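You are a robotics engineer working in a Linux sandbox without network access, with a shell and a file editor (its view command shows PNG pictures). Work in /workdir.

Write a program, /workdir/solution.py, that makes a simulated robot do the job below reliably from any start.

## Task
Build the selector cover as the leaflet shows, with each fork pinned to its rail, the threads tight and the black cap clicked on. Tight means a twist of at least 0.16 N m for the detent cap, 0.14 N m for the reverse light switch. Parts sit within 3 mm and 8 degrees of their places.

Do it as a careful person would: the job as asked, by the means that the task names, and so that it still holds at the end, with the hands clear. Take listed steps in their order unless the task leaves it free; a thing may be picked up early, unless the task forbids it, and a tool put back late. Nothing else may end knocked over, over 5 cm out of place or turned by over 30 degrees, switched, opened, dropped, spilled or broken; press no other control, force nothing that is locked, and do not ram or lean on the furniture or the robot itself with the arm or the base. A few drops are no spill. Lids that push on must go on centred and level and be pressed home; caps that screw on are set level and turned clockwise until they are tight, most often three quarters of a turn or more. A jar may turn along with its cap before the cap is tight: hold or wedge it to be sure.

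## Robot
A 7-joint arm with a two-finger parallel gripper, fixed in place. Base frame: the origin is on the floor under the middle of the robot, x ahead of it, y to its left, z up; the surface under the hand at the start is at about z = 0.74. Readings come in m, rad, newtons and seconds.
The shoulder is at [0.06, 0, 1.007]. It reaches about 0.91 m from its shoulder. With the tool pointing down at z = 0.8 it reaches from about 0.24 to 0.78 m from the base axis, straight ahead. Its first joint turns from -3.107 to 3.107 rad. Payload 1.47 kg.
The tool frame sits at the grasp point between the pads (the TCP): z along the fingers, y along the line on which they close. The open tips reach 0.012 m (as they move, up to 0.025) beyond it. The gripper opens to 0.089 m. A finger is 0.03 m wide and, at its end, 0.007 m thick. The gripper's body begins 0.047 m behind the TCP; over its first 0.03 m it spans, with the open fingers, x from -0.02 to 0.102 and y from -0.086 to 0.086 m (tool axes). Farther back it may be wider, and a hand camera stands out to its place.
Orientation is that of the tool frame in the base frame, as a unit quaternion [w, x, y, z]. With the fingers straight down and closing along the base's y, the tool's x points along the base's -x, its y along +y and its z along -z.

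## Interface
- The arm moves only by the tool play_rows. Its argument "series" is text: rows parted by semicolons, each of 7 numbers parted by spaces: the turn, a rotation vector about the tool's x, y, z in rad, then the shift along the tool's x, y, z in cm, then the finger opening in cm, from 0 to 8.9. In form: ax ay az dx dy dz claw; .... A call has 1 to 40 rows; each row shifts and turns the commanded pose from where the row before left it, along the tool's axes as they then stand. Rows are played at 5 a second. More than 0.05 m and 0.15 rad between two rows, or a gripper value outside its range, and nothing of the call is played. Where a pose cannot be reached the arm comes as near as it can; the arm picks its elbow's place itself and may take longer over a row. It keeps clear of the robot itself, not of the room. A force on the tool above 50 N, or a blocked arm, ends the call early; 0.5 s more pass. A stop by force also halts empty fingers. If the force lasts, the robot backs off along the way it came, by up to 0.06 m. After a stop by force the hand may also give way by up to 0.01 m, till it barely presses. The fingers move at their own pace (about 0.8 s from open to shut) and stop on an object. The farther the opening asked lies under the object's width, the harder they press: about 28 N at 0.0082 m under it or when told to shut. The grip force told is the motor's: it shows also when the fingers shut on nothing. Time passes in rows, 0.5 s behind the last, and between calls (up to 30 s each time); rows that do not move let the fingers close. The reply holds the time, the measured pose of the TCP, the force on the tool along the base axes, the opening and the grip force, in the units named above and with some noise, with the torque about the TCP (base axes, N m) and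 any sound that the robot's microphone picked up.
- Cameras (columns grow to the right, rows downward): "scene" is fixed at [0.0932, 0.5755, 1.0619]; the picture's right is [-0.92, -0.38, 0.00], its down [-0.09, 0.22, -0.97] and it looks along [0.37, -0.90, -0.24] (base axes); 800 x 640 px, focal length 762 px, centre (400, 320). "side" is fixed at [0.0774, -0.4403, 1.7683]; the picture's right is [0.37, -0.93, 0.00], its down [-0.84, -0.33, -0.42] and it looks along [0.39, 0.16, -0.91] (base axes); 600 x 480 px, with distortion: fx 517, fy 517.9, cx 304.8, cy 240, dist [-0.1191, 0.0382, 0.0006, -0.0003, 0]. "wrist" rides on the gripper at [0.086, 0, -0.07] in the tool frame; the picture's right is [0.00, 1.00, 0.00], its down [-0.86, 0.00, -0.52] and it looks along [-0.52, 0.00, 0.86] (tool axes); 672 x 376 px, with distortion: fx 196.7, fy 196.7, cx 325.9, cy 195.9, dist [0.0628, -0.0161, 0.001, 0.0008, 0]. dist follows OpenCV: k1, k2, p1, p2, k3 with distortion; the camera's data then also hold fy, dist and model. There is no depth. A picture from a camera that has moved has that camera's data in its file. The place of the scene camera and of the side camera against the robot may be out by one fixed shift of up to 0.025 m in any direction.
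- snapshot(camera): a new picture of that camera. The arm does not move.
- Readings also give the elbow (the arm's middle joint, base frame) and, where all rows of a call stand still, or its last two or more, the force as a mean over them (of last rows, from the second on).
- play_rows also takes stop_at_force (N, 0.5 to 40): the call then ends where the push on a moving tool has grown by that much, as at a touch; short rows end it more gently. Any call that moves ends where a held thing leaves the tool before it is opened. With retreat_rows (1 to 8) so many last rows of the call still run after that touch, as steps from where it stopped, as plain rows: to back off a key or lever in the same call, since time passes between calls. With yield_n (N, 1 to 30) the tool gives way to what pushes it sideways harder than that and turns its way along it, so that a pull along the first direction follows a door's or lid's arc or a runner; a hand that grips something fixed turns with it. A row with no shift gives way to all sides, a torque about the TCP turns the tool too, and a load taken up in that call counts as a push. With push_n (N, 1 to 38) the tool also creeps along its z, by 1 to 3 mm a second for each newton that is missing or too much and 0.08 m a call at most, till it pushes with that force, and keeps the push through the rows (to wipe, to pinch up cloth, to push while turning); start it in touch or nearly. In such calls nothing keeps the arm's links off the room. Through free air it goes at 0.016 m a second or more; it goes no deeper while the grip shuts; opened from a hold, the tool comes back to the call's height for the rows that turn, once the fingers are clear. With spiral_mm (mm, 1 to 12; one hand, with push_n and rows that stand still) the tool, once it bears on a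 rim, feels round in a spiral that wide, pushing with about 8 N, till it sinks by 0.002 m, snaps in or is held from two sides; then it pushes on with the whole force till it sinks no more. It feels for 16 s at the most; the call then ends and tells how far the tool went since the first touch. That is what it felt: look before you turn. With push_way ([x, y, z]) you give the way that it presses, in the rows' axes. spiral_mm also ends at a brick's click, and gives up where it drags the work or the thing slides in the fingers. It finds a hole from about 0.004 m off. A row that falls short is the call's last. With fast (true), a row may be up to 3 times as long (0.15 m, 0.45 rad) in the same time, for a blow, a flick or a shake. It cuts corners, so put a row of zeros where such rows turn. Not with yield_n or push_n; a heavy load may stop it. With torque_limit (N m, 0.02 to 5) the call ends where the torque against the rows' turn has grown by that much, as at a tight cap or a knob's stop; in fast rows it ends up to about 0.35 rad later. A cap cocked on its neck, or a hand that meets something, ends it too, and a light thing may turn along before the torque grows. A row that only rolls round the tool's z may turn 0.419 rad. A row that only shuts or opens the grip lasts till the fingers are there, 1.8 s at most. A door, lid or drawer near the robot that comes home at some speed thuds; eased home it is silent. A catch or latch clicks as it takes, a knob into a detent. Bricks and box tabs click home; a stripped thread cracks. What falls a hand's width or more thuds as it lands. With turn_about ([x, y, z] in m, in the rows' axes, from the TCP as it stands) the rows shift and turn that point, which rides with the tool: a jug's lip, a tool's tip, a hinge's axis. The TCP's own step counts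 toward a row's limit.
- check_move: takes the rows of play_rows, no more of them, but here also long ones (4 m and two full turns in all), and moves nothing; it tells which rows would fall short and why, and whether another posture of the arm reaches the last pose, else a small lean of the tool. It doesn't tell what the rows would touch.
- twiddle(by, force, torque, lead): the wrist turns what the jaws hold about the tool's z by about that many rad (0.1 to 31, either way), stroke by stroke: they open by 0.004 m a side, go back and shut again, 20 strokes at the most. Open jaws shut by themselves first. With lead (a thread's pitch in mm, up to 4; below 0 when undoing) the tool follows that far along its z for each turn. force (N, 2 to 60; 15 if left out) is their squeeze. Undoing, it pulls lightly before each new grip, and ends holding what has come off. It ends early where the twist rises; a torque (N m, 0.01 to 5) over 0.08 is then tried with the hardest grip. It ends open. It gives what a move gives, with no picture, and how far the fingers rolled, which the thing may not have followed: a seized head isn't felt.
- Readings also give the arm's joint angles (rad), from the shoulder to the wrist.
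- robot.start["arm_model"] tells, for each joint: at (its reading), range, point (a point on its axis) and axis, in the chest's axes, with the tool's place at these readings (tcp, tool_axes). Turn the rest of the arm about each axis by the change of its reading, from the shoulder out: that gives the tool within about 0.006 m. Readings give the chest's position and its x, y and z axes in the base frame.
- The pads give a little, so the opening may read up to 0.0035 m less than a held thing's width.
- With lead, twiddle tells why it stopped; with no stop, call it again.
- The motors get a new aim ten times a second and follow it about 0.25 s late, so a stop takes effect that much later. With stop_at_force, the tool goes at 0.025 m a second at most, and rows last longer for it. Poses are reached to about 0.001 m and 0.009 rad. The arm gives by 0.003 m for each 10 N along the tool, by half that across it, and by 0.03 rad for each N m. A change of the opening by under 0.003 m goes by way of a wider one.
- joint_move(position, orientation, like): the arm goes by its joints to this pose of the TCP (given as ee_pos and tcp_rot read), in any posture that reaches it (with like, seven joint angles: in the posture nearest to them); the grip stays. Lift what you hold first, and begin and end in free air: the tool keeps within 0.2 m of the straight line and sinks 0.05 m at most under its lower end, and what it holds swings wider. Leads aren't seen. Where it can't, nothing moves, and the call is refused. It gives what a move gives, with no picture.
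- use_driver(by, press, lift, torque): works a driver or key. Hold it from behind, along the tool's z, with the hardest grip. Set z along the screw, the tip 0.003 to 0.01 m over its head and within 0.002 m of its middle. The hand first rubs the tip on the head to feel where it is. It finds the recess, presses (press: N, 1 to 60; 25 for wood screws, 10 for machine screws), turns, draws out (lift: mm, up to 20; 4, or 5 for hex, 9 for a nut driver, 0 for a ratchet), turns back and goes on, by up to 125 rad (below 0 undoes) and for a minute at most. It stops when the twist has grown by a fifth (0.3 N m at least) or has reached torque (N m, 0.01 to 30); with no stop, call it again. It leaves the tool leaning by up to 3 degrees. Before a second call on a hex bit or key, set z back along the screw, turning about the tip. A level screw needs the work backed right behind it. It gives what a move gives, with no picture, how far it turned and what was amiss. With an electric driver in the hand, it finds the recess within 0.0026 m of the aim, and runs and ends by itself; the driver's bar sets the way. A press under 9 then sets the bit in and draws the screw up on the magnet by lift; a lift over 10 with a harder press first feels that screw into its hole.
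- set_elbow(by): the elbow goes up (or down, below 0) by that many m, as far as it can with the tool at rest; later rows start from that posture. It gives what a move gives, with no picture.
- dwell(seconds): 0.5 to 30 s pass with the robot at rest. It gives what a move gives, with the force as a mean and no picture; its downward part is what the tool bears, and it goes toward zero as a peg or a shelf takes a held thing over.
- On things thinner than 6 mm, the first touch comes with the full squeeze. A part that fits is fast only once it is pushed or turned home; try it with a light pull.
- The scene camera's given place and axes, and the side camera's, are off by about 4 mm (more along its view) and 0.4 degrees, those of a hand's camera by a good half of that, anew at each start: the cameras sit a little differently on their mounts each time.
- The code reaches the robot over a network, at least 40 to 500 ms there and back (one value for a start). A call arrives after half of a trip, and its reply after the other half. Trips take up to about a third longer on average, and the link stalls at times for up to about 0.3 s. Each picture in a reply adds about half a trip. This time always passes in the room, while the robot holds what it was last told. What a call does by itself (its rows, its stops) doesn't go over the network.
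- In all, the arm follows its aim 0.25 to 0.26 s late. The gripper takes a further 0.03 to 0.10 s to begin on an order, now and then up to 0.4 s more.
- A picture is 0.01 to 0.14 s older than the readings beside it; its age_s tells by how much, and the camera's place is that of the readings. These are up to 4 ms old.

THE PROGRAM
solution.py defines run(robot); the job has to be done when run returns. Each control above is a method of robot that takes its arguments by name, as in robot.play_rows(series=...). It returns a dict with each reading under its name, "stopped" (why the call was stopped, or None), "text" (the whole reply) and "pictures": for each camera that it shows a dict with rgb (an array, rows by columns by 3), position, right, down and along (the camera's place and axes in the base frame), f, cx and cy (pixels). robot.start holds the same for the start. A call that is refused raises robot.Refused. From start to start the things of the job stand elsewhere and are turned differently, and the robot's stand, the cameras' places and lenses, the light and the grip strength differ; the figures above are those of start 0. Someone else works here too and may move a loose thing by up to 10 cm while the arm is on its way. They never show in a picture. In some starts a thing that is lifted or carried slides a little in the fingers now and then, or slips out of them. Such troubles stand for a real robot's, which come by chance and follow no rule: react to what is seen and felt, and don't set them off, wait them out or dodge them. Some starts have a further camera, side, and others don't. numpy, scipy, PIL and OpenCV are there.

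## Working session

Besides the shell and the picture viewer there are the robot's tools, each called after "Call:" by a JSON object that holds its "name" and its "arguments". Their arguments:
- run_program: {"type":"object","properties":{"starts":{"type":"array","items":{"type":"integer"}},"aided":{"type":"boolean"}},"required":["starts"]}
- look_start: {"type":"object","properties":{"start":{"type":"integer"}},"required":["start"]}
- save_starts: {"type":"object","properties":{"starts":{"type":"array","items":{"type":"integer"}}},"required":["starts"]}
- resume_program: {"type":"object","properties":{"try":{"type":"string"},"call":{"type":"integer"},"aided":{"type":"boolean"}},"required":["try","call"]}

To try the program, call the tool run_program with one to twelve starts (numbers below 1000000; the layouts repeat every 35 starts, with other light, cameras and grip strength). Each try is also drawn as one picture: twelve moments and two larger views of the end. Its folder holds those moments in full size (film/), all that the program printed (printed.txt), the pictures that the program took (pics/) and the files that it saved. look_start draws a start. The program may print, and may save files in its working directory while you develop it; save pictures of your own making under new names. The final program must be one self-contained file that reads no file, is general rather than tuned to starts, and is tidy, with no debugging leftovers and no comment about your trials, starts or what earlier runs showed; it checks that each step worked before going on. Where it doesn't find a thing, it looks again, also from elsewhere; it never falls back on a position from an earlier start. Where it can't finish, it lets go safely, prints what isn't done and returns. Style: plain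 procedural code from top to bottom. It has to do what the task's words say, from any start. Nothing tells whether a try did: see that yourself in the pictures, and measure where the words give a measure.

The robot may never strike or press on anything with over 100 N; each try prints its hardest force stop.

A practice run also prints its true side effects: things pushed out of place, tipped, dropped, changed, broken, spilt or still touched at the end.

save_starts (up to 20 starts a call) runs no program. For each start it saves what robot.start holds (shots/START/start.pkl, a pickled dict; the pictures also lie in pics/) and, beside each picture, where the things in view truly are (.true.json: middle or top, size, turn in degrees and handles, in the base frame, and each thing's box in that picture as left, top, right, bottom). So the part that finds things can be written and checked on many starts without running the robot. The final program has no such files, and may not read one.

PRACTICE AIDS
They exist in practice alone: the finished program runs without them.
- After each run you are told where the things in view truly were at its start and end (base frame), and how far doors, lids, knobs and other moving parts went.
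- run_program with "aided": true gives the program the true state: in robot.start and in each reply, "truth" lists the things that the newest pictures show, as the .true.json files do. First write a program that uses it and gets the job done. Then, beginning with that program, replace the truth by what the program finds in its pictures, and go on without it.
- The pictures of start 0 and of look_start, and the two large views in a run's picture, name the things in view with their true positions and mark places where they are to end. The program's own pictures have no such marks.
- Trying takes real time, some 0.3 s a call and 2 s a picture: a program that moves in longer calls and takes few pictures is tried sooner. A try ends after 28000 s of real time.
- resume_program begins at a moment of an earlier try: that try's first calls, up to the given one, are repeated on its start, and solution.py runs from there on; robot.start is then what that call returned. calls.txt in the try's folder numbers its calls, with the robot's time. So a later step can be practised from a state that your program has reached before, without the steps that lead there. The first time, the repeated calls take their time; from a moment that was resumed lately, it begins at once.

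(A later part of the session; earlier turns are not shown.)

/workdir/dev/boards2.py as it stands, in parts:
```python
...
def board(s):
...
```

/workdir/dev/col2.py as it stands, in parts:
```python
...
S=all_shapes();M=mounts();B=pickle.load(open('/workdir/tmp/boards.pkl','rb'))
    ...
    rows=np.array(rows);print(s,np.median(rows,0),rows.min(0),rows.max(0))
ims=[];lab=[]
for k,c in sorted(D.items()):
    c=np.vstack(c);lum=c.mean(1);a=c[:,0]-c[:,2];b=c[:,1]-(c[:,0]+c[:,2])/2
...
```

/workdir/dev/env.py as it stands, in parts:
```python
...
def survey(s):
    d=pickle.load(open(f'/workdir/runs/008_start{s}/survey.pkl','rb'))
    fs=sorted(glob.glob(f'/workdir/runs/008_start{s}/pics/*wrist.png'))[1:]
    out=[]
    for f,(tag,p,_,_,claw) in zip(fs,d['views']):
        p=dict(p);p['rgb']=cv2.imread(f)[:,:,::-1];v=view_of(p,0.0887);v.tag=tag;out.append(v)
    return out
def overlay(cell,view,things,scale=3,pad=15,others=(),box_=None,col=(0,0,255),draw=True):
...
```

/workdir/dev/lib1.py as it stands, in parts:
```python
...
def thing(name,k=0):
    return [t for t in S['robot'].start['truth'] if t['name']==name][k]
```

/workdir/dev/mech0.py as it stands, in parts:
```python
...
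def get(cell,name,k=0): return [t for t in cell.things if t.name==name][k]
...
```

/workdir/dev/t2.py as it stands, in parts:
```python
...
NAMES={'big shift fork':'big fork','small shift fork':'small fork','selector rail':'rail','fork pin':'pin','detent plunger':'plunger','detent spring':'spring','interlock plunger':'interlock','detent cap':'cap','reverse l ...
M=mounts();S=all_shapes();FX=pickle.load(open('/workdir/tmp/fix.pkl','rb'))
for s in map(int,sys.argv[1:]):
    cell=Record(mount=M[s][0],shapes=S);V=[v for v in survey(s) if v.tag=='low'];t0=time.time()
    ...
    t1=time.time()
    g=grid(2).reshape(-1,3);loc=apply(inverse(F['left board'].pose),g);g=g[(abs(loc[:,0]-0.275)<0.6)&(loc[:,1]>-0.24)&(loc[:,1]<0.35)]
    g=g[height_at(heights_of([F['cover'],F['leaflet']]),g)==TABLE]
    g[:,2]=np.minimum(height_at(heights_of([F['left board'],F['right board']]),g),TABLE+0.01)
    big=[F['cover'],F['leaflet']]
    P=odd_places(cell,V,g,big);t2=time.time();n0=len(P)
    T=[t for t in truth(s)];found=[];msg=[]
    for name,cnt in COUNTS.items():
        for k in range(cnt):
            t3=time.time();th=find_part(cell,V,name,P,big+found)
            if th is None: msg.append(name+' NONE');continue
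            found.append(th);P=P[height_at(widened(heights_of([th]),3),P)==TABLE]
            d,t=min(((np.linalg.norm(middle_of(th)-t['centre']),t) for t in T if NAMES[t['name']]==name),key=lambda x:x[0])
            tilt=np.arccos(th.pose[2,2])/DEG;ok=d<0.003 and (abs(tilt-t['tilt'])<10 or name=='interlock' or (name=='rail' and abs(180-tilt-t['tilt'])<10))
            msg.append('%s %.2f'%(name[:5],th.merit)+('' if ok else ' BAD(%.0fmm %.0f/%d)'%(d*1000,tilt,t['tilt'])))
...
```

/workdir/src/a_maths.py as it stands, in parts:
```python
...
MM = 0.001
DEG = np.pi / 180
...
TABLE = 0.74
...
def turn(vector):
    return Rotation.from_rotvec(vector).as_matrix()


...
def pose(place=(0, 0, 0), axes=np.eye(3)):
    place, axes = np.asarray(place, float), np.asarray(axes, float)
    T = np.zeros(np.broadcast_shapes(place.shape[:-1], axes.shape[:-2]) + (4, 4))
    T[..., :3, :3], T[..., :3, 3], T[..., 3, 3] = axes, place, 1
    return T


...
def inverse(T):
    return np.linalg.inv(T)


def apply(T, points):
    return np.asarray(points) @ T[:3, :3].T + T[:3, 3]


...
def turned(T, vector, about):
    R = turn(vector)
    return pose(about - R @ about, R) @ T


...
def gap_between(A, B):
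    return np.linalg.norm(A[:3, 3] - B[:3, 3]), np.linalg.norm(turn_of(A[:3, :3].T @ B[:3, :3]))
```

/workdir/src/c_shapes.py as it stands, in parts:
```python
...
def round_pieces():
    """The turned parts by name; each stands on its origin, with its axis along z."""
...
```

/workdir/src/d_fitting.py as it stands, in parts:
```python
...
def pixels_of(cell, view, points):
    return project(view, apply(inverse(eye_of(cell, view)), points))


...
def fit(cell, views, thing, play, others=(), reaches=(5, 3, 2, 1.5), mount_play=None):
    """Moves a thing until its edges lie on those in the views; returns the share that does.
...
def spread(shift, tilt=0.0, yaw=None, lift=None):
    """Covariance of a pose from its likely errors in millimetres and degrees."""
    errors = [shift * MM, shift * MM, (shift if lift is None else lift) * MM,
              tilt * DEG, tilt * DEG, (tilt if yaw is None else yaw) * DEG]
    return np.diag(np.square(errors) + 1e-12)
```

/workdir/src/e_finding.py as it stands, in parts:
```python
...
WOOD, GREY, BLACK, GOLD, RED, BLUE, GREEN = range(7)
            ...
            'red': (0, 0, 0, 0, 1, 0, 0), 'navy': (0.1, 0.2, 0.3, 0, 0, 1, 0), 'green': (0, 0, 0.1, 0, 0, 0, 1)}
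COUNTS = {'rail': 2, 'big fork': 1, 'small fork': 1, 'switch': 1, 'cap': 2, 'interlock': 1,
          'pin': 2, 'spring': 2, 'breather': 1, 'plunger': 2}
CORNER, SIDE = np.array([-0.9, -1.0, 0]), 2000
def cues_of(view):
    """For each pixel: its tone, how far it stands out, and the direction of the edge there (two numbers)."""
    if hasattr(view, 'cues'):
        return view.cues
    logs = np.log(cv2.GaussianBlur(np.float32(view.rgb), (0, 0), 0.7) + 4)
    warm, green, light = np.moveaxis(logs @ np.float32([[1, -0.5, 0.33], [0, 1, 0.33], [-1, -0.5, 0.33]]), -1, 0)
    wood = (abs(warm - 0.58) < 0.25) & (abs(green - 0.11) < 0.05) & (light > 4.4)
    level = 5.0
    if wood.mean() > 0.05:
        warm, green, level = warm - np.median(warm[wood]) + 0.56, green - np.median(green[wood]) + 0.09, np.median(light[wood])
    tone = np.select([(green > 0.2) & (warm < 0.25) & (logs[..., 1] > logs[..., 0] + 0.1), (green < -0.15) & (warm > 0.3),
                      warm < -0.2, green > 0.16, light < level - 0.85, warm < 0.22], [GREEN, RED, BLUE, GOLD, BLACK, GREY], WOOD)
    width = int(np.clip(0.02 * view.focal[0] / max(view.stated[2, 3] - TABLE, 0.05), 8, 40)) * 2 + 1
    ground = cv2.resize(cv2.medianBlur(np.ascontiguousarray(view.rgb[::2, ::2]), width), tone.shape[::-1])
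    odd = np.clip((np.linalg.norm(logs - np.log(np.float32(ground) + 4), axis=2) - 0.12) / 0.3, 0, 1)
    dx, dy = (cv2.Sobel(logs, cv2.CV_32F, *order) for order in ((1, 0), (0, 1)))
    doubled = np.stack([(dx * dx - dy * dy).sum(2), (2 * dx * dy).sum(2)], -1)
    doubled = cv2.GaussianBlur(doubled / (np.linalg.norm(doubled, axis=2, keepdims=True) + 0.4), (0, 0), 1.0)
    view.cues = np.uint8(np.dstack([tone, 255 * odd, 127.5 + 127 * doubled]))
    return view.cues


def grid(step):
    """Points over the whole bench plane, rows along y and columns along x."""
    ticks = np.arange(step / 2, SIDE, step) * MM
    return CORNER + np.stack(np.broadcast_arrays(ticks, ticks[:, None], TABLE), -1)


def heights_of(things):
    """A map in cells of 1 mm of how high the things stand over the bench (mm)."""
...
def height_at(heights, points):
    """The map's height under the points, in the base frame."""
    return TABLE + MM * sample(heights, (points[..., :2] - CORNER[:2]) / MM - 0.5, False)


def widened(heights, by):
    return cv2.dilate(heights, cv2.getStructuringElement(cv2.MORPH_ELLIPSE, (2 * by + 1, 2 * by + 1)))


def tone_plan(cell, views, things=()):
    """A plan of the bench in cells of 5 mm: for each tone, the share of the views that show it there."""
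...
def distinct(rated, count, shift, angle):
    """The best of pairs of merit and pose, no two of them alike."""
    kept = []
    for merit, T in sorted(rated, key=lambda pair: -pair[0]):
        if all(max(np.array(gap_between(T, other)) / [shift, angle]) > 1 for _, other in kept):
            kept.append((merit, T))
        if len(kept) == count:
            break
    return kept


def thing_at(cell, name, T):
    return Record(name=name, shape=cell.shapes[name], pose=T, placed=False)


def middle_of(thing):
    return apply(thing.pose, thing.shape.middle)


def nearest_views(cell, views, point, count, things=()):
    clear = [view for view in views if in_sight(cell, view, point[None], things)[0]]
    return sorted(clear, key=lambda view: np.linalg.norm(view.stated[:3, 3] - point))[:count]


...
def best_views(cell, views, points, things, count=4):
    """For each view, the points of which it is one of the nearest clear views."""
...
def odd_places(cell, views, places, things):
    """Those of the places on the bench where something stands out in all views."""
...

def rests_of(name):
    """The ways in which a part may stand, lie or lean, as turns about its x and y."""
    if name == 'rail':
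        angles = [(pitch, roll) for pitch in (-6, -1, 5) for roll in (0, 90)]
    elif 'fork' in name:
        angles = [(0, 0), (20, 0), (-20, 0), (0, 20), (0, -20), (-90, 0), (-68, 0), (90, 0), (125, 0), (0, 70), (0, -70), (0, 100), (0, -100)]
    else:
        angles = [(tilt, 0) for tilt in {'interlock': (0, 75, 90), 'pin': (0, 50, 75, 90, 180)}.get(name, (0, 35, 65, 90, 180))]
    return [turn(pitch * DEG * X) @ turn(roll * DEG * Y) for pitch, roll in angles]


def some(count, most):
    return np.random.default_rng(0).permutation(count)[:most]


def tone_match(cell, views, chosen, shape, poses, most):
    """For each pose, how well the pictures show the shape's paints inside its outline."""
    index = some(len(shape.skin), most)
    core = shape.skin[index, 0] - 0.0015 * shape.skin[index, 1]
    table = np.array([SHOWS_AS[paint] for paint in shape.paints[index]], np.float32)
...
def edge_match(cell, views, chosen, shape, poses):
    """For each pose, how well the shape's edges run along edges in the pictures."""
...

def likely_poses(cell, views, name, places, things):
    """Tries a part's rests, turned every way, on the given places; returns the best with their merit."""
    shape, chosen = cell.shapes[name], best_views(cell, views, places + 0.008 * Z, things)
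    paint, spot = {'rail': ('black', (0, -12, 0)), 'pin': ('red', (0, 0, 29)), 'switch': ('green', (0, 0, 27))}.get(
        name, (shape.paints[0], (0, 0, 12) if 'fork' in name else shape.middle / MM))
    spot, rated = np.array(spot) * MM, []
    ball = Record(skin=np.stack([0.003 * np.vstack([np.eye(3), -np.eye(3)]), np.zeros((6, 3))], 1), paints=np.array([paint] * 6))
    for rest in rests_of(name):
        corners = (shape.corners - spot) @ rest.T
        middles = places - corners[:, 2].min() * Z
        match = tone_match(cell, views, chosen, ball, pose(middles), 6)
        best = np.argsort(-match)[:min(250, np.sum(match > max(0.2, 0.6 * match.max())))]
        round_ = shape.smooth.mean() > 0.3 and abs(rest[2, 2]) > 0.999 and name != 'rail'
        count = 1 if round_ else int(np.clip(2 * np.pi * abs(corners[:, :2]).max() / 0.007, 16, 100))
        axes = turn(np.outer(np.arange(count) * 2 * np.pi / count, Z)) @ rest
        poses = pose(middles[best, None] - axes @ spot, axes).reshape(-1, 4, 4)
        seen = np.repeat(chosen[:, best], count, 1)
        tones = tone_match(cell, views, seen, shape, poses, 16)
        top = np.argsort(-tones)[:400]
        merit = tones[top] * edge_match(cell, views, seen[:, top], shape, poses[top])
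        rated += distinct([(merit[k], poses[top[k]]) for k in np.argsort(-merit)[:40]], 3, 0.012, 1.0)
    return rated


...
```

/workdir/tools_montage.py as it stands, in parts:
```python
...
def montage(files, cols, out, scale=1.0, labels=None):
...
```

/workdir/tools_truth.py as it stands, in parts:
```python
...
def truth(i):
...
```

View /workdir/tmp/a.png

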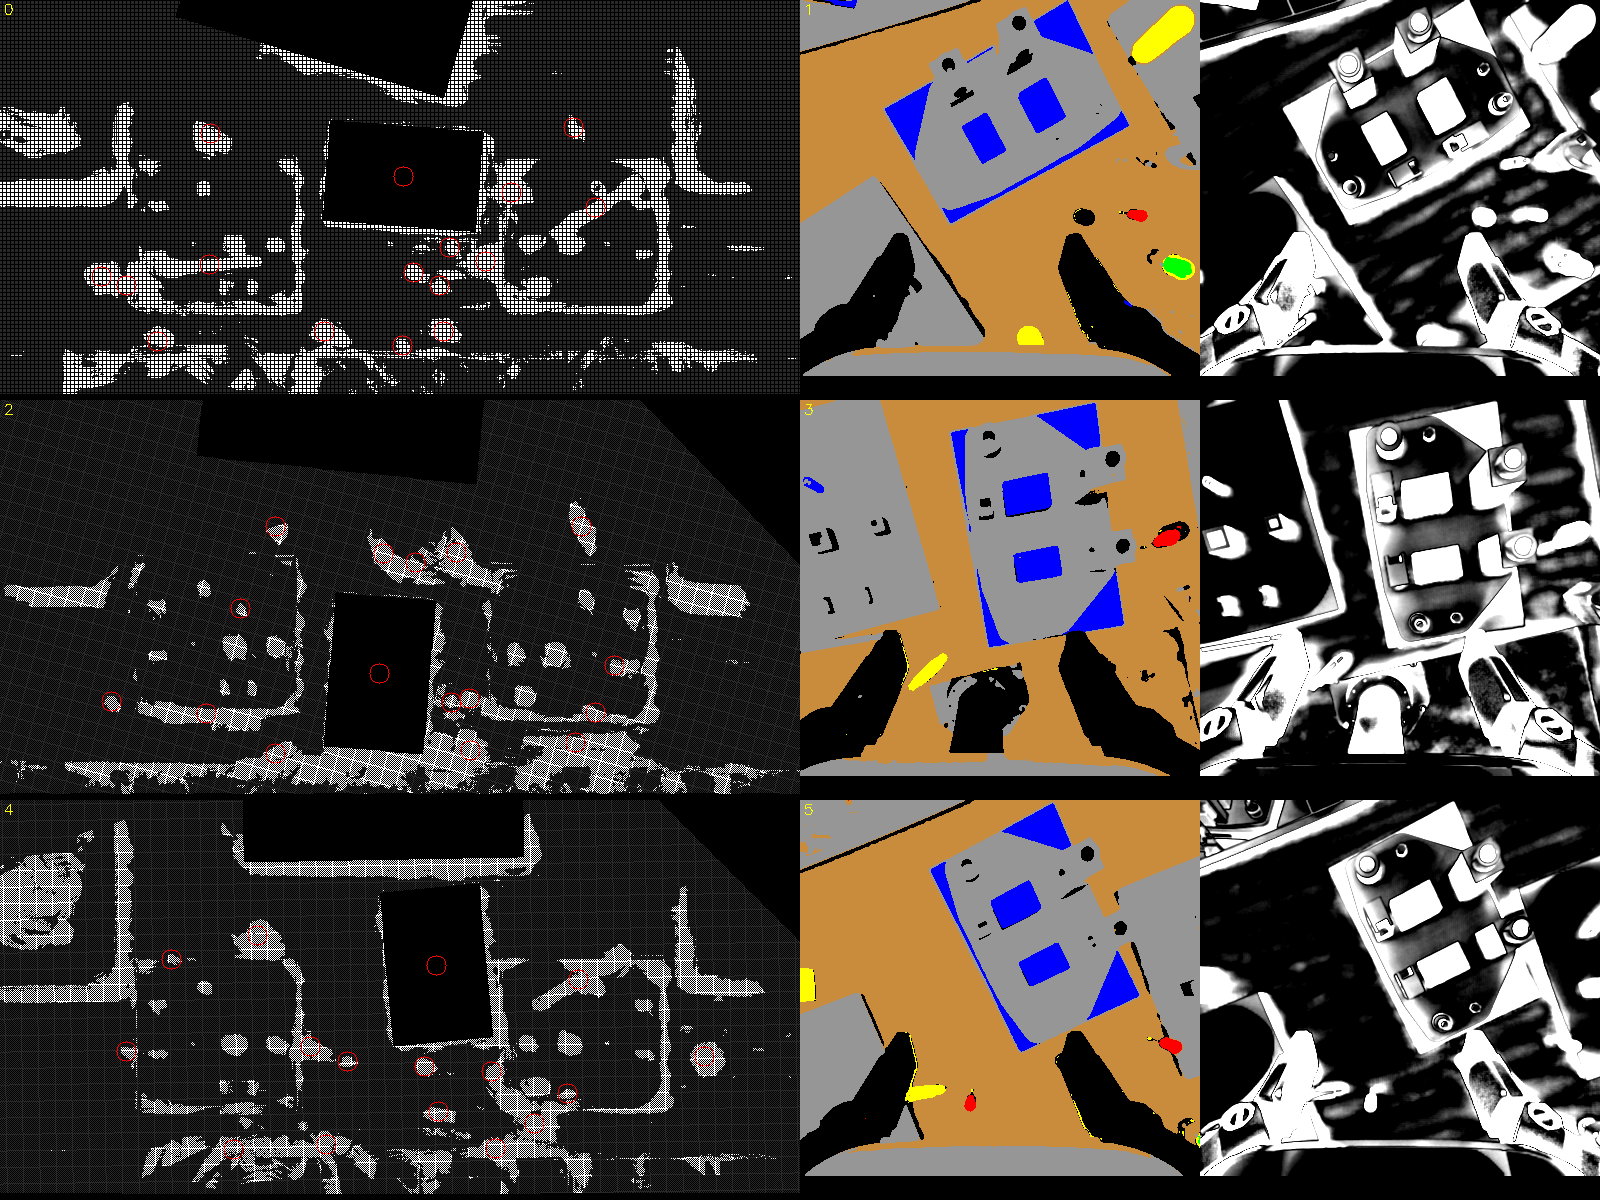

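```bash
cd /workdir; python - <<'E'
p='/workdir/src/e_finding.py';s=open(p).read()
s=s.replace("(0, 0), 1.0)\n    view.cues","(0, 0), 1.2)\n    view.cues")
a=s.index('def rests_of');b=s.index('def some(')
s=s[:a]+'''def rests_of(name):
    """The ways in which a part may rest, as turns about its x and y: first the usual ones, then the others."""
    if name == 'rail':
        usual, others = [(-1, 0), (-1, 90), (-6, 0)], [(5, 0), (-6, 90), (5, 90)]
    elif 'fork' in name:
        usual, others = [(0, 0)], [(20, 0), (-20, 0), (0, 20), (0, -20), (-80, 0), (90, 0), (125, 0), (0, 70), (0, -70), (0, 100), (0, -100)]
    else:
        usual, others = [(0, 0), (90, 0)], [(40, 0), (65, 0), (115, 0), (180, 0)]
    return [[turn(pitch * DEG * X) @ turn(roll * DEG * Y) for pitch, roll in angles] for angles in (usual, others)]


def lookalikes(thing):
    """Other poses in which the part would fill nearly the same space."""
    turns = {'rail': [Y * np.pi / 2], 'cap': [X * np.pi], 'plunger': [X * np.pi],
             'breather': [X * np.pi, X * np.pi / 2, -X * np.pi / 2, Y * np.pi / 2, -Y * np.pi / 2]}.get(thing.name, [])
    return [thing.pose @ turned(pose(), vector, thing.shape.middle) for vector in turns]


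'''+s[b:]
a=s.index('def likely_poses')
s=s[:a]+'''def likely_poses(cell, views, name, rests, places, things):
    """Tries a part's rests, turned every way, on the given places; returns the best with their merit."""
    shape, chosen = cell.shapes[name], best_views(cell, views, places + 0.008 * Z, things, 3)
    paint, spot = {'rail': ('black', (0, -12, 0)), 'pin': ('red', (0, 0, 29)), 'switch': ('green', (0, 0, 27))}.get(
        name, (shape.paints[0], (0, 0, 12) if 'fork' in name else shape.middle / MM))
    spot, rated = np.array(spot) * MM, []
    ball = Record(skin=np.stack([0.003 * np.vstack([np.eye(3), -np.eye(3)]), np.zeros((6, 3))], 1), paints=np.array([paint] * 6))
    for rest in rests:
        corners = (shape.corners - spot) @ rest.T
        middles = places - corners[:, 2].min() * Z
        upright = name in round_pieces() and abs(rest[2, 2]) > 0.999
        count = 1 if upright else int(np.clip(2 * np.pi * abs(corners[:, :2]).max() / 0.007, 16, 100))
        match = tone_match(cell, views, chosen, ball, pose(middles), 6)
        best = np.argsort(-match)[:min(60000 // count, np.sum(match > 0.25))]
        axes = turn(np.outer(np.arange(count) * 2 * np.pi / count, Z)) @ rest
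        poses = pose(middles[best, None] - axes @ spot, axes).reshape(-1, 4, 4)
        seen = np.repeat(chosen[:, best], count, 1)
        tones = tone_match(cell, views, seen, shape, poses, 14)
        top = np.argsort(-tones)[:2000]
        merit = np.sqrt(tones[top]) * edge_match(cell, views, seen[:, top], shape, poses[top])
        rated += distinct(list(zip(merit, poses[top])), 12, 0.008, 0.5)
    return rated


def jiggled(cell, views, shape, rated, things):
    """Improves each rated pose by trying small shifts and turns of it."""
    poses, tries = np.array([T for _, T in rated]), 30
    chosen = np.repeat(best_views(cell, views, poses[:, :3, :3] @ shape.middle + poses[:, :3, 3], things, 3), tries, 1)
    for size in (0.002, 0.0012):
        steps = np.random.default_rng(1).normal(0, size, (2, tries, 3)) * (np.arange(tries) > 0)[:, None]
        trials = (poses[:, None] @ pose(shape.middle + steps[0], turn(steps[1] / shape.radius)) @ pose(-shape.middle)).reshape(-1, 4, 4)
        merit = np.sqrt(tone_match(cell, views, chosen, shape, trials, 30)) * edge_match(cell, views, chosen, shape, trials)
        poses = trials[merit.reshape(-1, tries).argmax(1) + tries * np.arange(len(poses))]
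    return list(zip(merit.reshape(-1, tries).max(1), poses))


def weigh(cell, views, thing, others, play):
    """Fits a part to its nearest views and rates it; `merit` is 0.45 or more where it is right."""
    near = nearest_views(cell, views, middle_of(thing), 4, others)
    support = fit(cell, near, thing, play, others, reaches=(4, 3, 2, 1.5))
    tones = tone_match(cell, near, np.ones((len(near), 1), bool), thing.shape, thing.pose[None], 80)[0]
    thing.merit = support * np.sqrt(tones) * (len(near) > 1)
    thing.evidence = (support - 0.3) * thing.outline if support else 0
    return thing.merit


def find_part(cell, views, name, places, others):
    """The best fit of a part on the given places, or None."""
    found = []
    for rests in rests_of(name):
        rated = distinct(likely_poses(cell, views, name, rests, places, others), 24, 0.005, 0.3) if len(places) else []
        for _, T in distinct(jiggled(cell, views, cell.shapes[name], rated, others), 4, 0.008, 0.5) if rated else []:
            found.append(thing_at(cell, name, T))
            weigh(cell, views, found[-1], others, spread(3, 12))
        best = max(found, key=lambda thing: thing.merit, default=None)
        if best and best.merit > 0.5:
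            break
    if not best or best.merit < 0.25:
        return None
    twins = [thing_at(cell, name, T) for T in lookalikes(best)]
    return max([best] + [twin for twin in twins if weigh(cell, views, twin, others, spread(3, 12))], key=lambda thing: thing.evidence)


def map_bench(cell, views, boards, fixtures):
    """Where parts may lie (points on the bench and the boards), and a height map of the bulky things beside them."""
    ends = np.array([board.pose[:3, 3] for board in boards])
    frame = pose(ends.mean(0), boards[0].pose[:3, :3])
    local = apply(inverse(frame), grid(5))
    covered = height_at(widened(heights_of(boards + fixtures), 3), grid(5)) > TABLE
    bulky = (tone_plan(cell, views)[WOOD] < 0.1) & ~covered & (local[..., 1] > -0.1)
    bulky = cv2.morphologyEx(np.uint8(bulky), cv2.MORPH_OPEN, cv2.getStructuringElement(cv2.MORPH_ELLIPSE, (21, 21)))
    clutter = cv2.resize(np.uint16(bulky) * 70, (SIDE, SIDE), interpolation=cv2.INTER_NEAREST)
    places = grid(3).reshape(-1, 3)
    local = apply(inverse(frame), places)
    places = places[(abs(local[:, 0]) < 0.65) & (local[:, 1] > -0.2) & (local[:, 1] < 0.4) & (height_at(widened(clutter, 6), places) == TABLE)]
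    places[:, 2] = np.minimum(height_at(heights_of(boards), places), TABLE + 0.01)
    return frame, places, clutter
'''
s=s.replace("""    kept = []
    for merit, T in sorted(rated, key=lambda pair: -pair[0]):
        if all(max(np.array(gap_between(T, other)) / [shift, angle]) > 1 for _, other in kept):
            kept.append((merit, T))
        if len(kept) == count:
            break
    return kept
""","""    merits, poses, kept = np.array([merit for merit, _ in rated], float), np.array([T for _, T in rated]), []
    while len(kept) < count and np.isfinite(merits).any():
        merit, T = rated[merits.argmax()]
        kept.append((merit, T))
        near = np.linalg.norm(poses[:, :3, 3] - T[:3, 3], axis=1) < shift
        merits[near & (np.sum(poses[:, :3, :3] * T[:3, :3], (1, 2)) > 1 + 2 * np.cos(angle))] = -np.inf
    return kept
""")
s=s.replace("""COUNTS = {'rail': 2, 'big fork': 1, 'small fork': 1, 'switch': 1, 'cap': 2, 'interlock': 1,
          'pin': 2, 'spring': 2, 'breather': 1, 'plunger': 2}""","""COUNTS = {'pin': 2, 'switch': 1, 'spring': 2, 'cap': 2, 'big fork': 1, 'interlock': 1,
          'rail': 2, 'small fork': 1, 'breather': 1, 'plunger': 2}""")
open(p,'w').write(s)
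p='/workdir/dev/t2.py';s=open(p).read()
a=s.index("    g=grid(2)");b=s.index("    P=odd_places")
s=s[:a]+"""    big=[F['cover'],F['leaflet']]
    fr,g,cl=map_bench(cell,survey(s)[:6]+V,[F['left board'],F['right board']],big)
    g=g[height_at(widened(heights_of(big),3),g)==TABLE]
"""+s[b:]
s=s.replace("name=='interlock' or","name=='interlock' or (name=='spring' and tilt>170) or")
open(p,'w').write(s)
E
cat > dev/both.sh <<'E'
cd /workdir; export OMP_NUM_THREADS=1 OPENBLAS_NUM_THREADS=1
(python $1 0 1 3 8 12 13 > tmp/o1 2>&1 &  python $1 15 17 22 28 32 > tmp/o2 2>&1; wait); cat tmp/o1 tmp/o2
E
bash dev/both.sh dev/t2.py
```

```text
0 10771 t 1.0 2.6 21.9 pin 0.70, pin 0.69, switc 0.42, sprin 0.66, sprin 0.54 BAD(0mm 66/90), cap 0.64, cap 0.56, big f 0.66, inter 0.67, rail 0.67, rail 0.66, small 0.62, breat 0.60, plung 0.60, plung 0.58
1 7723 t 0.8 2.3 34.4 pin 0.72, pin 0.67, switc 0.45, sprin 0.68, sprin 0.63, cap 0.62, cap 0.43, big f 0.69, inter 0.69, rail 0.69, rail NONE, small fork NONE, breat 0.63, plung 0.65, plung 0.57
3 8070 t 0.7 2.1 25.6 pin 0.69, pin 0.69, switc 0.43, sprin 0.68, sprin 0.60, cap 0.57, cap 0.56, big f 0.59, interlock NONE, rail 0.63, rail 0.59, small 0.58, breat 0.53, plung 0.59, plung 0.36 BAD(149mm 108/0)
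8 9252 t 0.8 2.4 24.6 pin 0.73, pin 0.71, switc 0.54, sprin 0.73, sprin 0.63, cap 0.62, cap 0.62, big f 0.39 BAD(5mm 77/65), inter 0.76, rail 0.67, rail 0.62, small 0.58, breat 0.66, plung 0.59, plung 0.62
12 8045 t 0.8 1.5 26.4 pin 0.75, pin 0.67, switc 0.44, sprin 0.67, sprin 0.54 BAD(1mm 12/0), cap 0.69, cap 0.34 BAD(19mm 45/0), big f 0.30, inter 0.28 BAD(402mm 116/0), rail 0.60, rail 0.71, small 0.61, breat 0.71, plung 0.65, plung 0.56
13 8670 t 1.0 2.6 27.5 pin 0.75, pin 0.74, switc 0.50, sprin 0.68, sprin 0.66, cap 0.64, cap 0.62, big f 0.48, inter 0.76, rail 0.71, rail 0.64, small 0.61, breat 0.67, plung 0.63, plung 0.62
15 9085 t 0.9 2.2 35.1 pin 0.59, pin 0.54, switc 0.47, sprin 0.48 BAD(3mm 21/0), sprin 0.46 BAD(2mm 14/0), cap 0.51, cap 0.50, big f 0.53, inter 0.28 BAD(8mm 132/0), rail 0.60, rail 0.44 BAD(8mm 173/0), small 0.53, breat 0.53 BAD(2mm 107/35), plung 0.41 BAD(206mm 96/0), plung 0.32 BAD(161mm 73/90)
17 10038 t 0.9 2.6 32.7 pin 0.71, pin 0.67, switc 0.48, sprin 0.59, sprin 0.51, cap 0.65, cap 0.62, big f 0.63, inter 0.62, rail 0.71, rail 0.53 BAD(4mm 177/6), small 0.62, breat 0.57, plung 0.70, plung 0.41 BAD(110mm 38/0)
22 9870 t 0.6 2.1 35.6 pin 0.70, pin 0.55 BAD(5mm 84/90), switc 0.45, sprin 0.78, sprin 0.56 BAD(1mm 10/0), cap 0.61, cap 0.35 BAD(170mm 95/0), big fork NONE, inter 0.72, rail 0.69, rail 0.68, small fork NONE, breat 0.66, plung 0.68, plung 0.68
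28 9633 t 0.9 2.3 25.3 pin 0.70, pin 0.62, switc 0.34, sprin 0.70, sprin 0.59, cap 0.58, cap 0.54, big f 0.64, inter 0.63, rail 0.69, rail 0.66 BAD(4mm 176/1), small 0.30 BAD(439mm 26/19), breat 0.62, plung 0.60, plung 0.38 BAD(422mm 37/0)
32 9247 t 0.8 2.2 23.1 pin 0.74, pin 0.66, switc 0.54, sprin 0.61, sprin 0.56, cap 0.62, cap 0.60, big f 0.70, inter 0.69, rail 0.59, rail 0.64, small 0.64, breat 0.68, plung 0.67, plung 0.61
```

```bash
cd /workdir; python - <<'E'
p='/workdir/dev/t2.py';s=open(p).read()
a=s.index("            if th is None");
s=s[:a]+'''            if th is None: continue
            found.append(th);P=P[height_at(widened(heights_of([th]),3),P)==TABLE]
    for t in T:
        name=NAMES[t['name']]
        if name=='cover': continue
        c=[(np.linalg.norm(middle_of(th)-t['centre']),th) for th in found if th.name==name]
        d,th=min(c,key=lambda x:x[0]) if c else (1,None)
        tilt=np.arccos(th.pose[2,2])/DEG if th else 0
        ok=d<0.003 and (abs(tilt-t['tilt'])<(25 if name=='spring' else 10) or name=='interlock' or (name=='spring' and tilt>160) or (name=='rail' and abs(180-tilt-t['tilt'])<10))
        if ok: continue
        R=turn(t['yaw']*DEG*Z)@(turn(np.pi/2*Y) if name=='interlock' else np.eye(3));u=thing_at(cell,name,pose(np.array(t['centre'])-R@S[name].middle,R));weigh(cell,V,u,big,spread(3,12))
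        near=nearest_views(cell,V,np.array(t['centre']),4,big)
        msg.append('\\n    %s tilt %d/%d d %.0f m %.2f | true m %.2f odd %.0f views %s'%(name,t['tilt'],tilt,d*1000,th.merit if th else 0,u.merit,np.linalg.norm((P0-t['centre'])[:,:2],axis=1).min()*1000,[round(float(np.linalg.norm(v.stated[:3,3]-t['centre'])),2) for v in near]))
        for v in near[:3]:
            px=pixels_of(cell,v,np.array(t['centre']));x,y=np.clip(px-45,0,[672-90,376-90]).astype(int)
            ims.append(overlay(cell,v,[th if d<0.03 else u],2,box_=(x,y,x+90,y+90),draw=d<0.03));lab.append('%d %s'%(s,name))
    print(s,n0,'t %.1f %.1f %.1f'%(t1-t0,t2-t1,time.time()-t2),''.join(msg),flush=True)
montage(ims,9,'/workdir/tmp/m%s.png'%sys.argv[1],labels=lab)
'''
s=s.replace("n0=len(P)","n0=len(P);P0=P").replace("for s in map(int","ims=[];lab=[]\nfor s in map(int")
open(p,'w').write(s)
E
bash dev/both.sh dev/t2.py; python -c "
import cv2,numpy as np
cv2.imwrite('tmp/a.png',np.vstack([cv2.imread('tmp/m0.png'),cv2.imread('tmp/m15.png')]))"
```

```text
0 10771 t 0.6 1.6 18.6 
1 7723 t 0.8 1.9 27.4 
    rail tilt 4/177 d 729 m 0.69 | true m 0.39 odd 2 views [0.34, 0.44]
    small fork tilt 0/0 d 1000 m 0.00 | true m 0.60 odd 2 views [0.3, 0.35]
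3 8070 t 0.7 1.6 22.6 
    plunger tilt 0/108 d 149 m 0.36 | true m 0.00 odd 23 views [0.22]
    interlock tilt 0/0 d 1000 m 0.00 | true m 0.70 odd 2 views [0.24, 0.25]
8 9252 t 0.7 2.0 22.1 
    big fork tilt 65/77 d 5 m 0.39 | true m 0.21 odd 1 views [0.21, 0.22, 0.25, 0.26]
12 8045 t 0.8 1.9 27.3 
    interlock tilt 0/116 d 402 m 0.28 | true m 0.67 odd 2 views [0.23, 0.24, 0.25, 0.25]
    cap tilt 0/0 d 167 m 0.69 | true m 0.00 odd 2 views []
13 8670 t 0.8 2.0 24.8 
15 9085 t 0.6 1.8 28.7 
    plunger tilt 0/95 d 206 m 0.41 | true m 0.47 odd 1 views [0.3, 0.32, 0.32, 0.39]
    rail tilt 0/173 d 8 m 0.44 | true m 0.47 odd 1 views [0.28, 0.29, 0.31, 0.31]
    plunger tilt 90/73 d 161 m 0.32 | true m 0.29 odd 2 views [0.32, 0.34, 0.35, 0.39]
    spring tilt 0/20 d 3 m 0.48 | true m 0.46 odd 2 views [0.3, 0.3, 0.31, 0.31]
    interlock tilt 0/131 d 8 m 0.28 | true m 0.44 odd 1 views [0.31, 0.31, 0.32, 0.32]
    breather tilt 35/107 d 2 m 0.53 | true m 0.50 odd 2 views [0.29, 0.31, 0.31, 0.33]
17 10038 t 0.7 2.3 28.2 
    rail tilt 6/176 d 4 m 0.53 | true m 0.69 odd 2 views [0.28, 0.31, 0.32, 0.33]
    plunger tilt 0/37 d 110 m 0.41 | true m 0.59 odd 2 views [0.27, 0.29, 0.3, 0.31]
22 9870 t 0.6 1.9 30.8 
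    big fork tilt 0/0 d 1000 m 0.00 | true m 0.70 odd 1 views [0.3, 0.31, 0.35, 0.4]
    pin tilt 90/83 d 5 m 0.55 | true m 0.25 odd 1 views [0.22, 0.22, 0.26, 0.28]
    small fork tilt 0/0 d 1000 m 0.00 | true m 0.65 odd 2 views [0.25, 0.3, 0.36]
    cap tilt 0/95 d 170 m 0.35 | true m 0.53 odd 1 views [0.22, 0.22, 0.22, 0.27]
28 9633 t 0.7 1.8 26.0 
    rail tilt 1/176 d 4 m 0.66 | true m 0.67 odd 2 views [0.26, 0.26]
    small fork tilt 19/26 d 439 m 0.30 | true m 0.24 odd 1 views [0.2, 0.22, 0.26, 0.27]
    plunger tilt 0/37 d 422 m 0.38 | true m 0.52 odd 1 views [0.22, 0.23, 0.28, 0.31]
32 9247 t 0.6 1.8 19.2 
```

View /workdir/tmp/a.png

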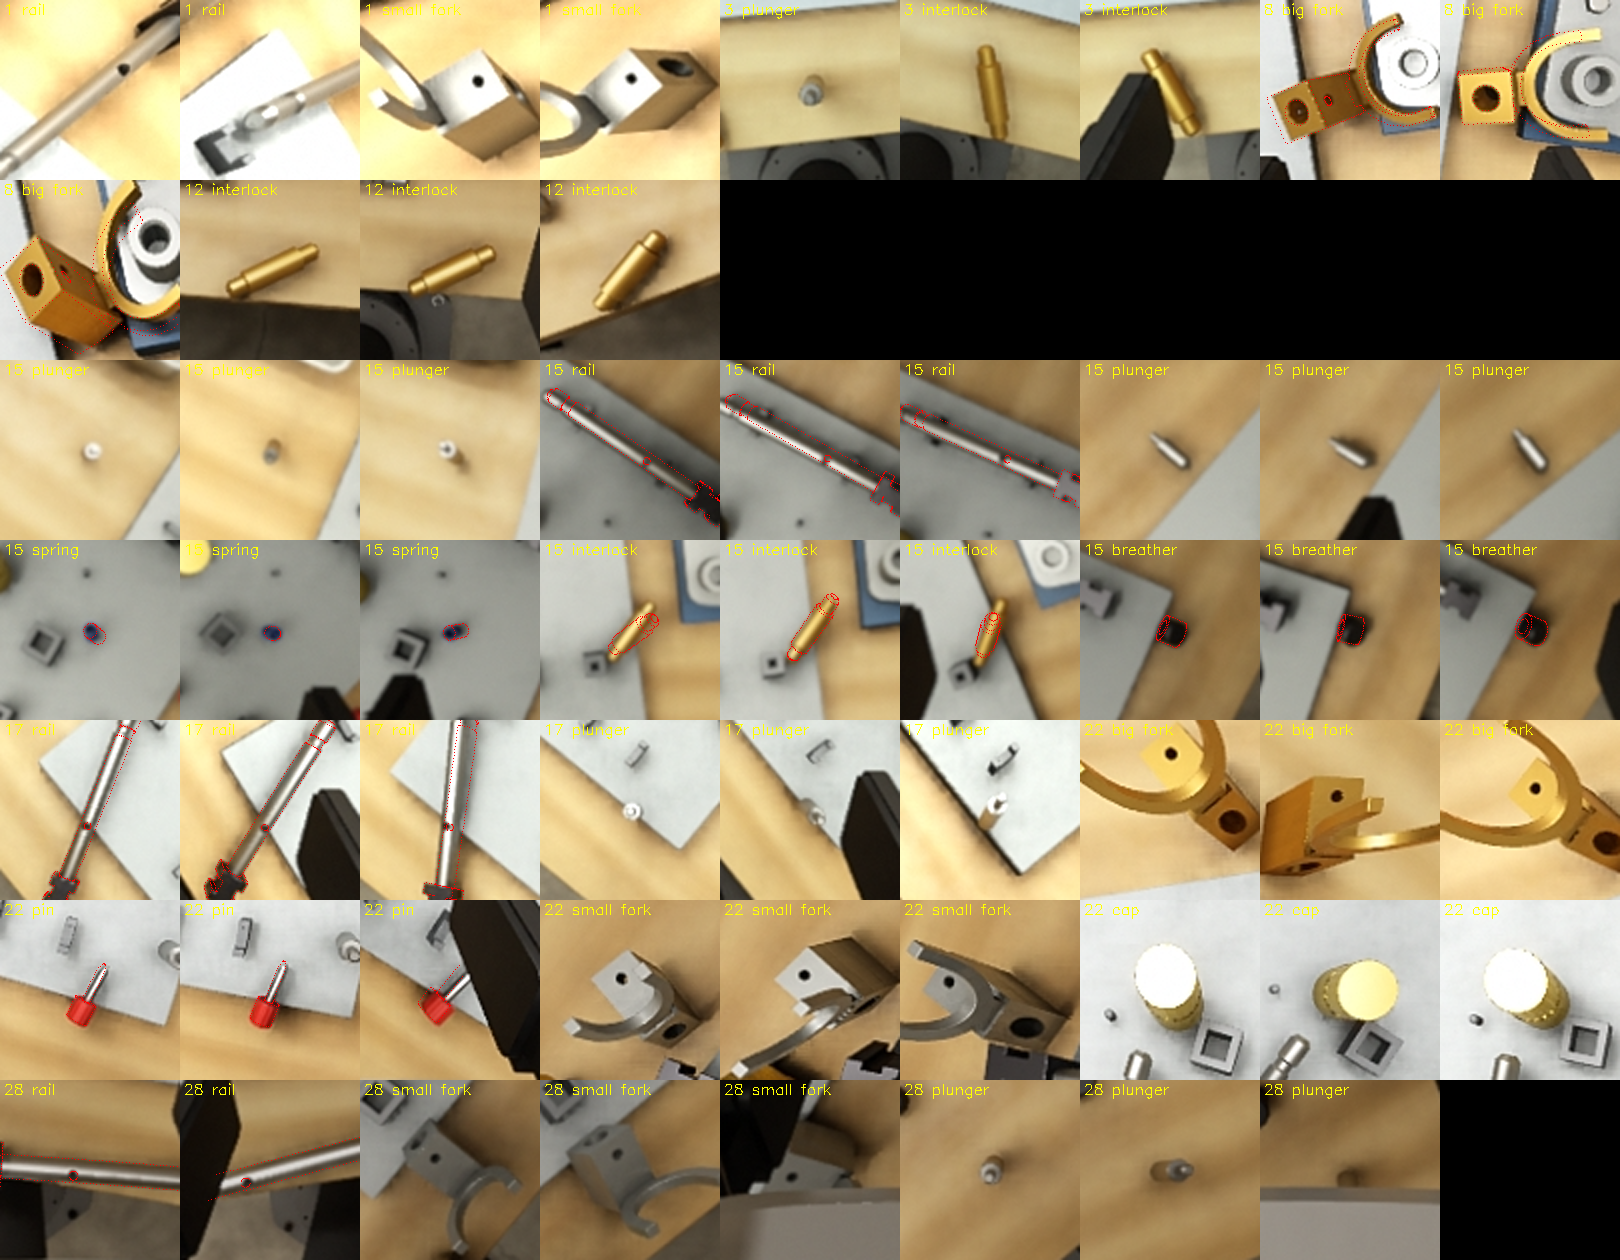

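```bash
cd /workdir; cat > dev/t4.py <<'E'
exec(open('/workdir/dev/t2.py').read().split('ims=[]')[0])
for s,name,k in((1,'small fork',0),(3,'interlock',0),(12,'interlock',0),(22,'big fork',0),(22,'small fork',0),(22,'cap',0),(28,'plunger',1),(17,'plunger',1),(15,'plunger',0)):
    cell=Record(mount=M[s][0],shapes=S);V=[v for v in survey(s) if v.tag=='low']
    F={n:thing_at(cell,n,T) for n,T in FX[s].items()};big=[F['cover'],F['leaflet']]
    fr,g,cl=map_bench(cell,survey(s)[:6]+V,[F['left board'],F['right board']],big)
    g=g[height_at(widened(heights_of(big),3),g)==TABLE];P=odd_places(cell,V,g,big)
    for t in [t for t in truth(s) if NAMES[t['name']]==name and t['tilt']<5]:
        R=turn(t['yaw']*DEG*Z)@(turn(np.pi/2*Y) if name=='interlock' else np.eye(3));u=thing_at(cell,name,pose(np.array(t['centre'])-R@S[name].middle,R));weigh(cell,V,u,big,spread(3,12))
        ch=best_views(cell,V,middle_of(u)[None],big,3);spot=np.array((0,0,12) if 'fork' in name else S[name].middle/MM)*MM
        ball = Record(skin=np.stack([0.003 * np.vstack([np.eye(3), -np.eye(3)]), np.zeros((6, 3))], 1), paints=np.array([S[name].paints[0]] * 6))
        mb=tone_match(cell,V,best_views(cell,V,P+0.008*Z,big,3),ball,pose(P+(apply(u.pose,spot)[2]-0.74)*Z),6)
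        b=tone_match(cell,V,ch,ball,pose(apply(u.pose,spot))[None],6)[0]
        loc=P[np.linalg.norm((P-middle_of(u))[:,:2],axis=1)<0.02]
        r=likely_poses(cell,V,name,rests_of(name)[0],loc,big);r2=distinct(likely_poses(cell,V,name,rests_of(name)[0],P,big),24,0.005,0.3)
        print(s,name,'ball %.2f rank %d tone %.2f edge %.2f | local best %.2f global %.2f..%.2f'%(b,(mb>b).sum(),tone_match(cell,V,ch,u.shape,u.pose[None],14)[0],edge_match(cell,V,ch,u.shape,u.pose[None])[0],max([m for m,_ in r]+[0]),r2[0][0],r2[-1][0]),(apply(inverse(fr),middle_of(u))))
v=V[3];im=v.rgb[:,:,::-1].copy();im[cv2.Canny(v.free*255,50,100)>0]=(0,0,255);cv2.imwrite('/workdir/tmp/a.png',cv2.resize(im[200:],None,fx=2,fy=2))
E
python dev/t4.py
```

```text
1 small fork ball 0.75 rank 824 tone 0.60 edge 0.47 | local best 0.25 global 0.12..0.09 [0.015  0.1759 0.0278]
3 interlock ball 0.96 rank 51 tone 0.92 edge 0.10 | local best 0.11 global 0.17..0.08 [-0.2772 -0.1674  0.0073]
12 interlock ball 0.60 rank 457 tone 0.77 edge 0.10 | local best 0.10 global 0.27..0.09 [-0.1771 -0.1726  0.0072]
22 big fork ball 1.00 rank 0 tone 0.88 edge 0.49 | local best 0.33 global 0.33..0.12 [-0.2031  0.1542  0.0313]
22 small fork ball 0.83 rank 652 tone 0.60 edge 0.47 | local best 0.28 global 0.11..0.09 [0.3051 0.1567 0.0283]
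22 cap ball 0.10 rank 6827 tone 0.42 edge 0.40 | local best 0.11 global 0.36..0.11 [-0.2779  0.0021  0.0286]
28 plunger ball 0.73 rank 937 tone 0.63 edge 0.34 | local best 0.26 global 0.26..0.10 [-0.4109 -0.0272  0.0185]
28 plunger ball 0.74 rank 896 tone 0.64 edge 0.23 | local best 0.17 global 0.26..0.10 [ 0.0581 -0.1182  0.0184]
17 plunger ball 0.65 rank 1504 tone 0.61 edge 0.21 | local best 0.14 global 0.22..0.12 [-0.199  -0.1129  0.0292]
17 plunger ball 0.85 rank 143 tone 0.86 edge 0.24 | local best 0.22 global 0.22..0.12 [0.3932 0.018  0.0288]
15 plunger ball 0.62 rank 2305 tone 0.53 edge 0.20 | local best 0.15 global 0.20..0.13 [-0.4466 -0.0053  0.0192]
```

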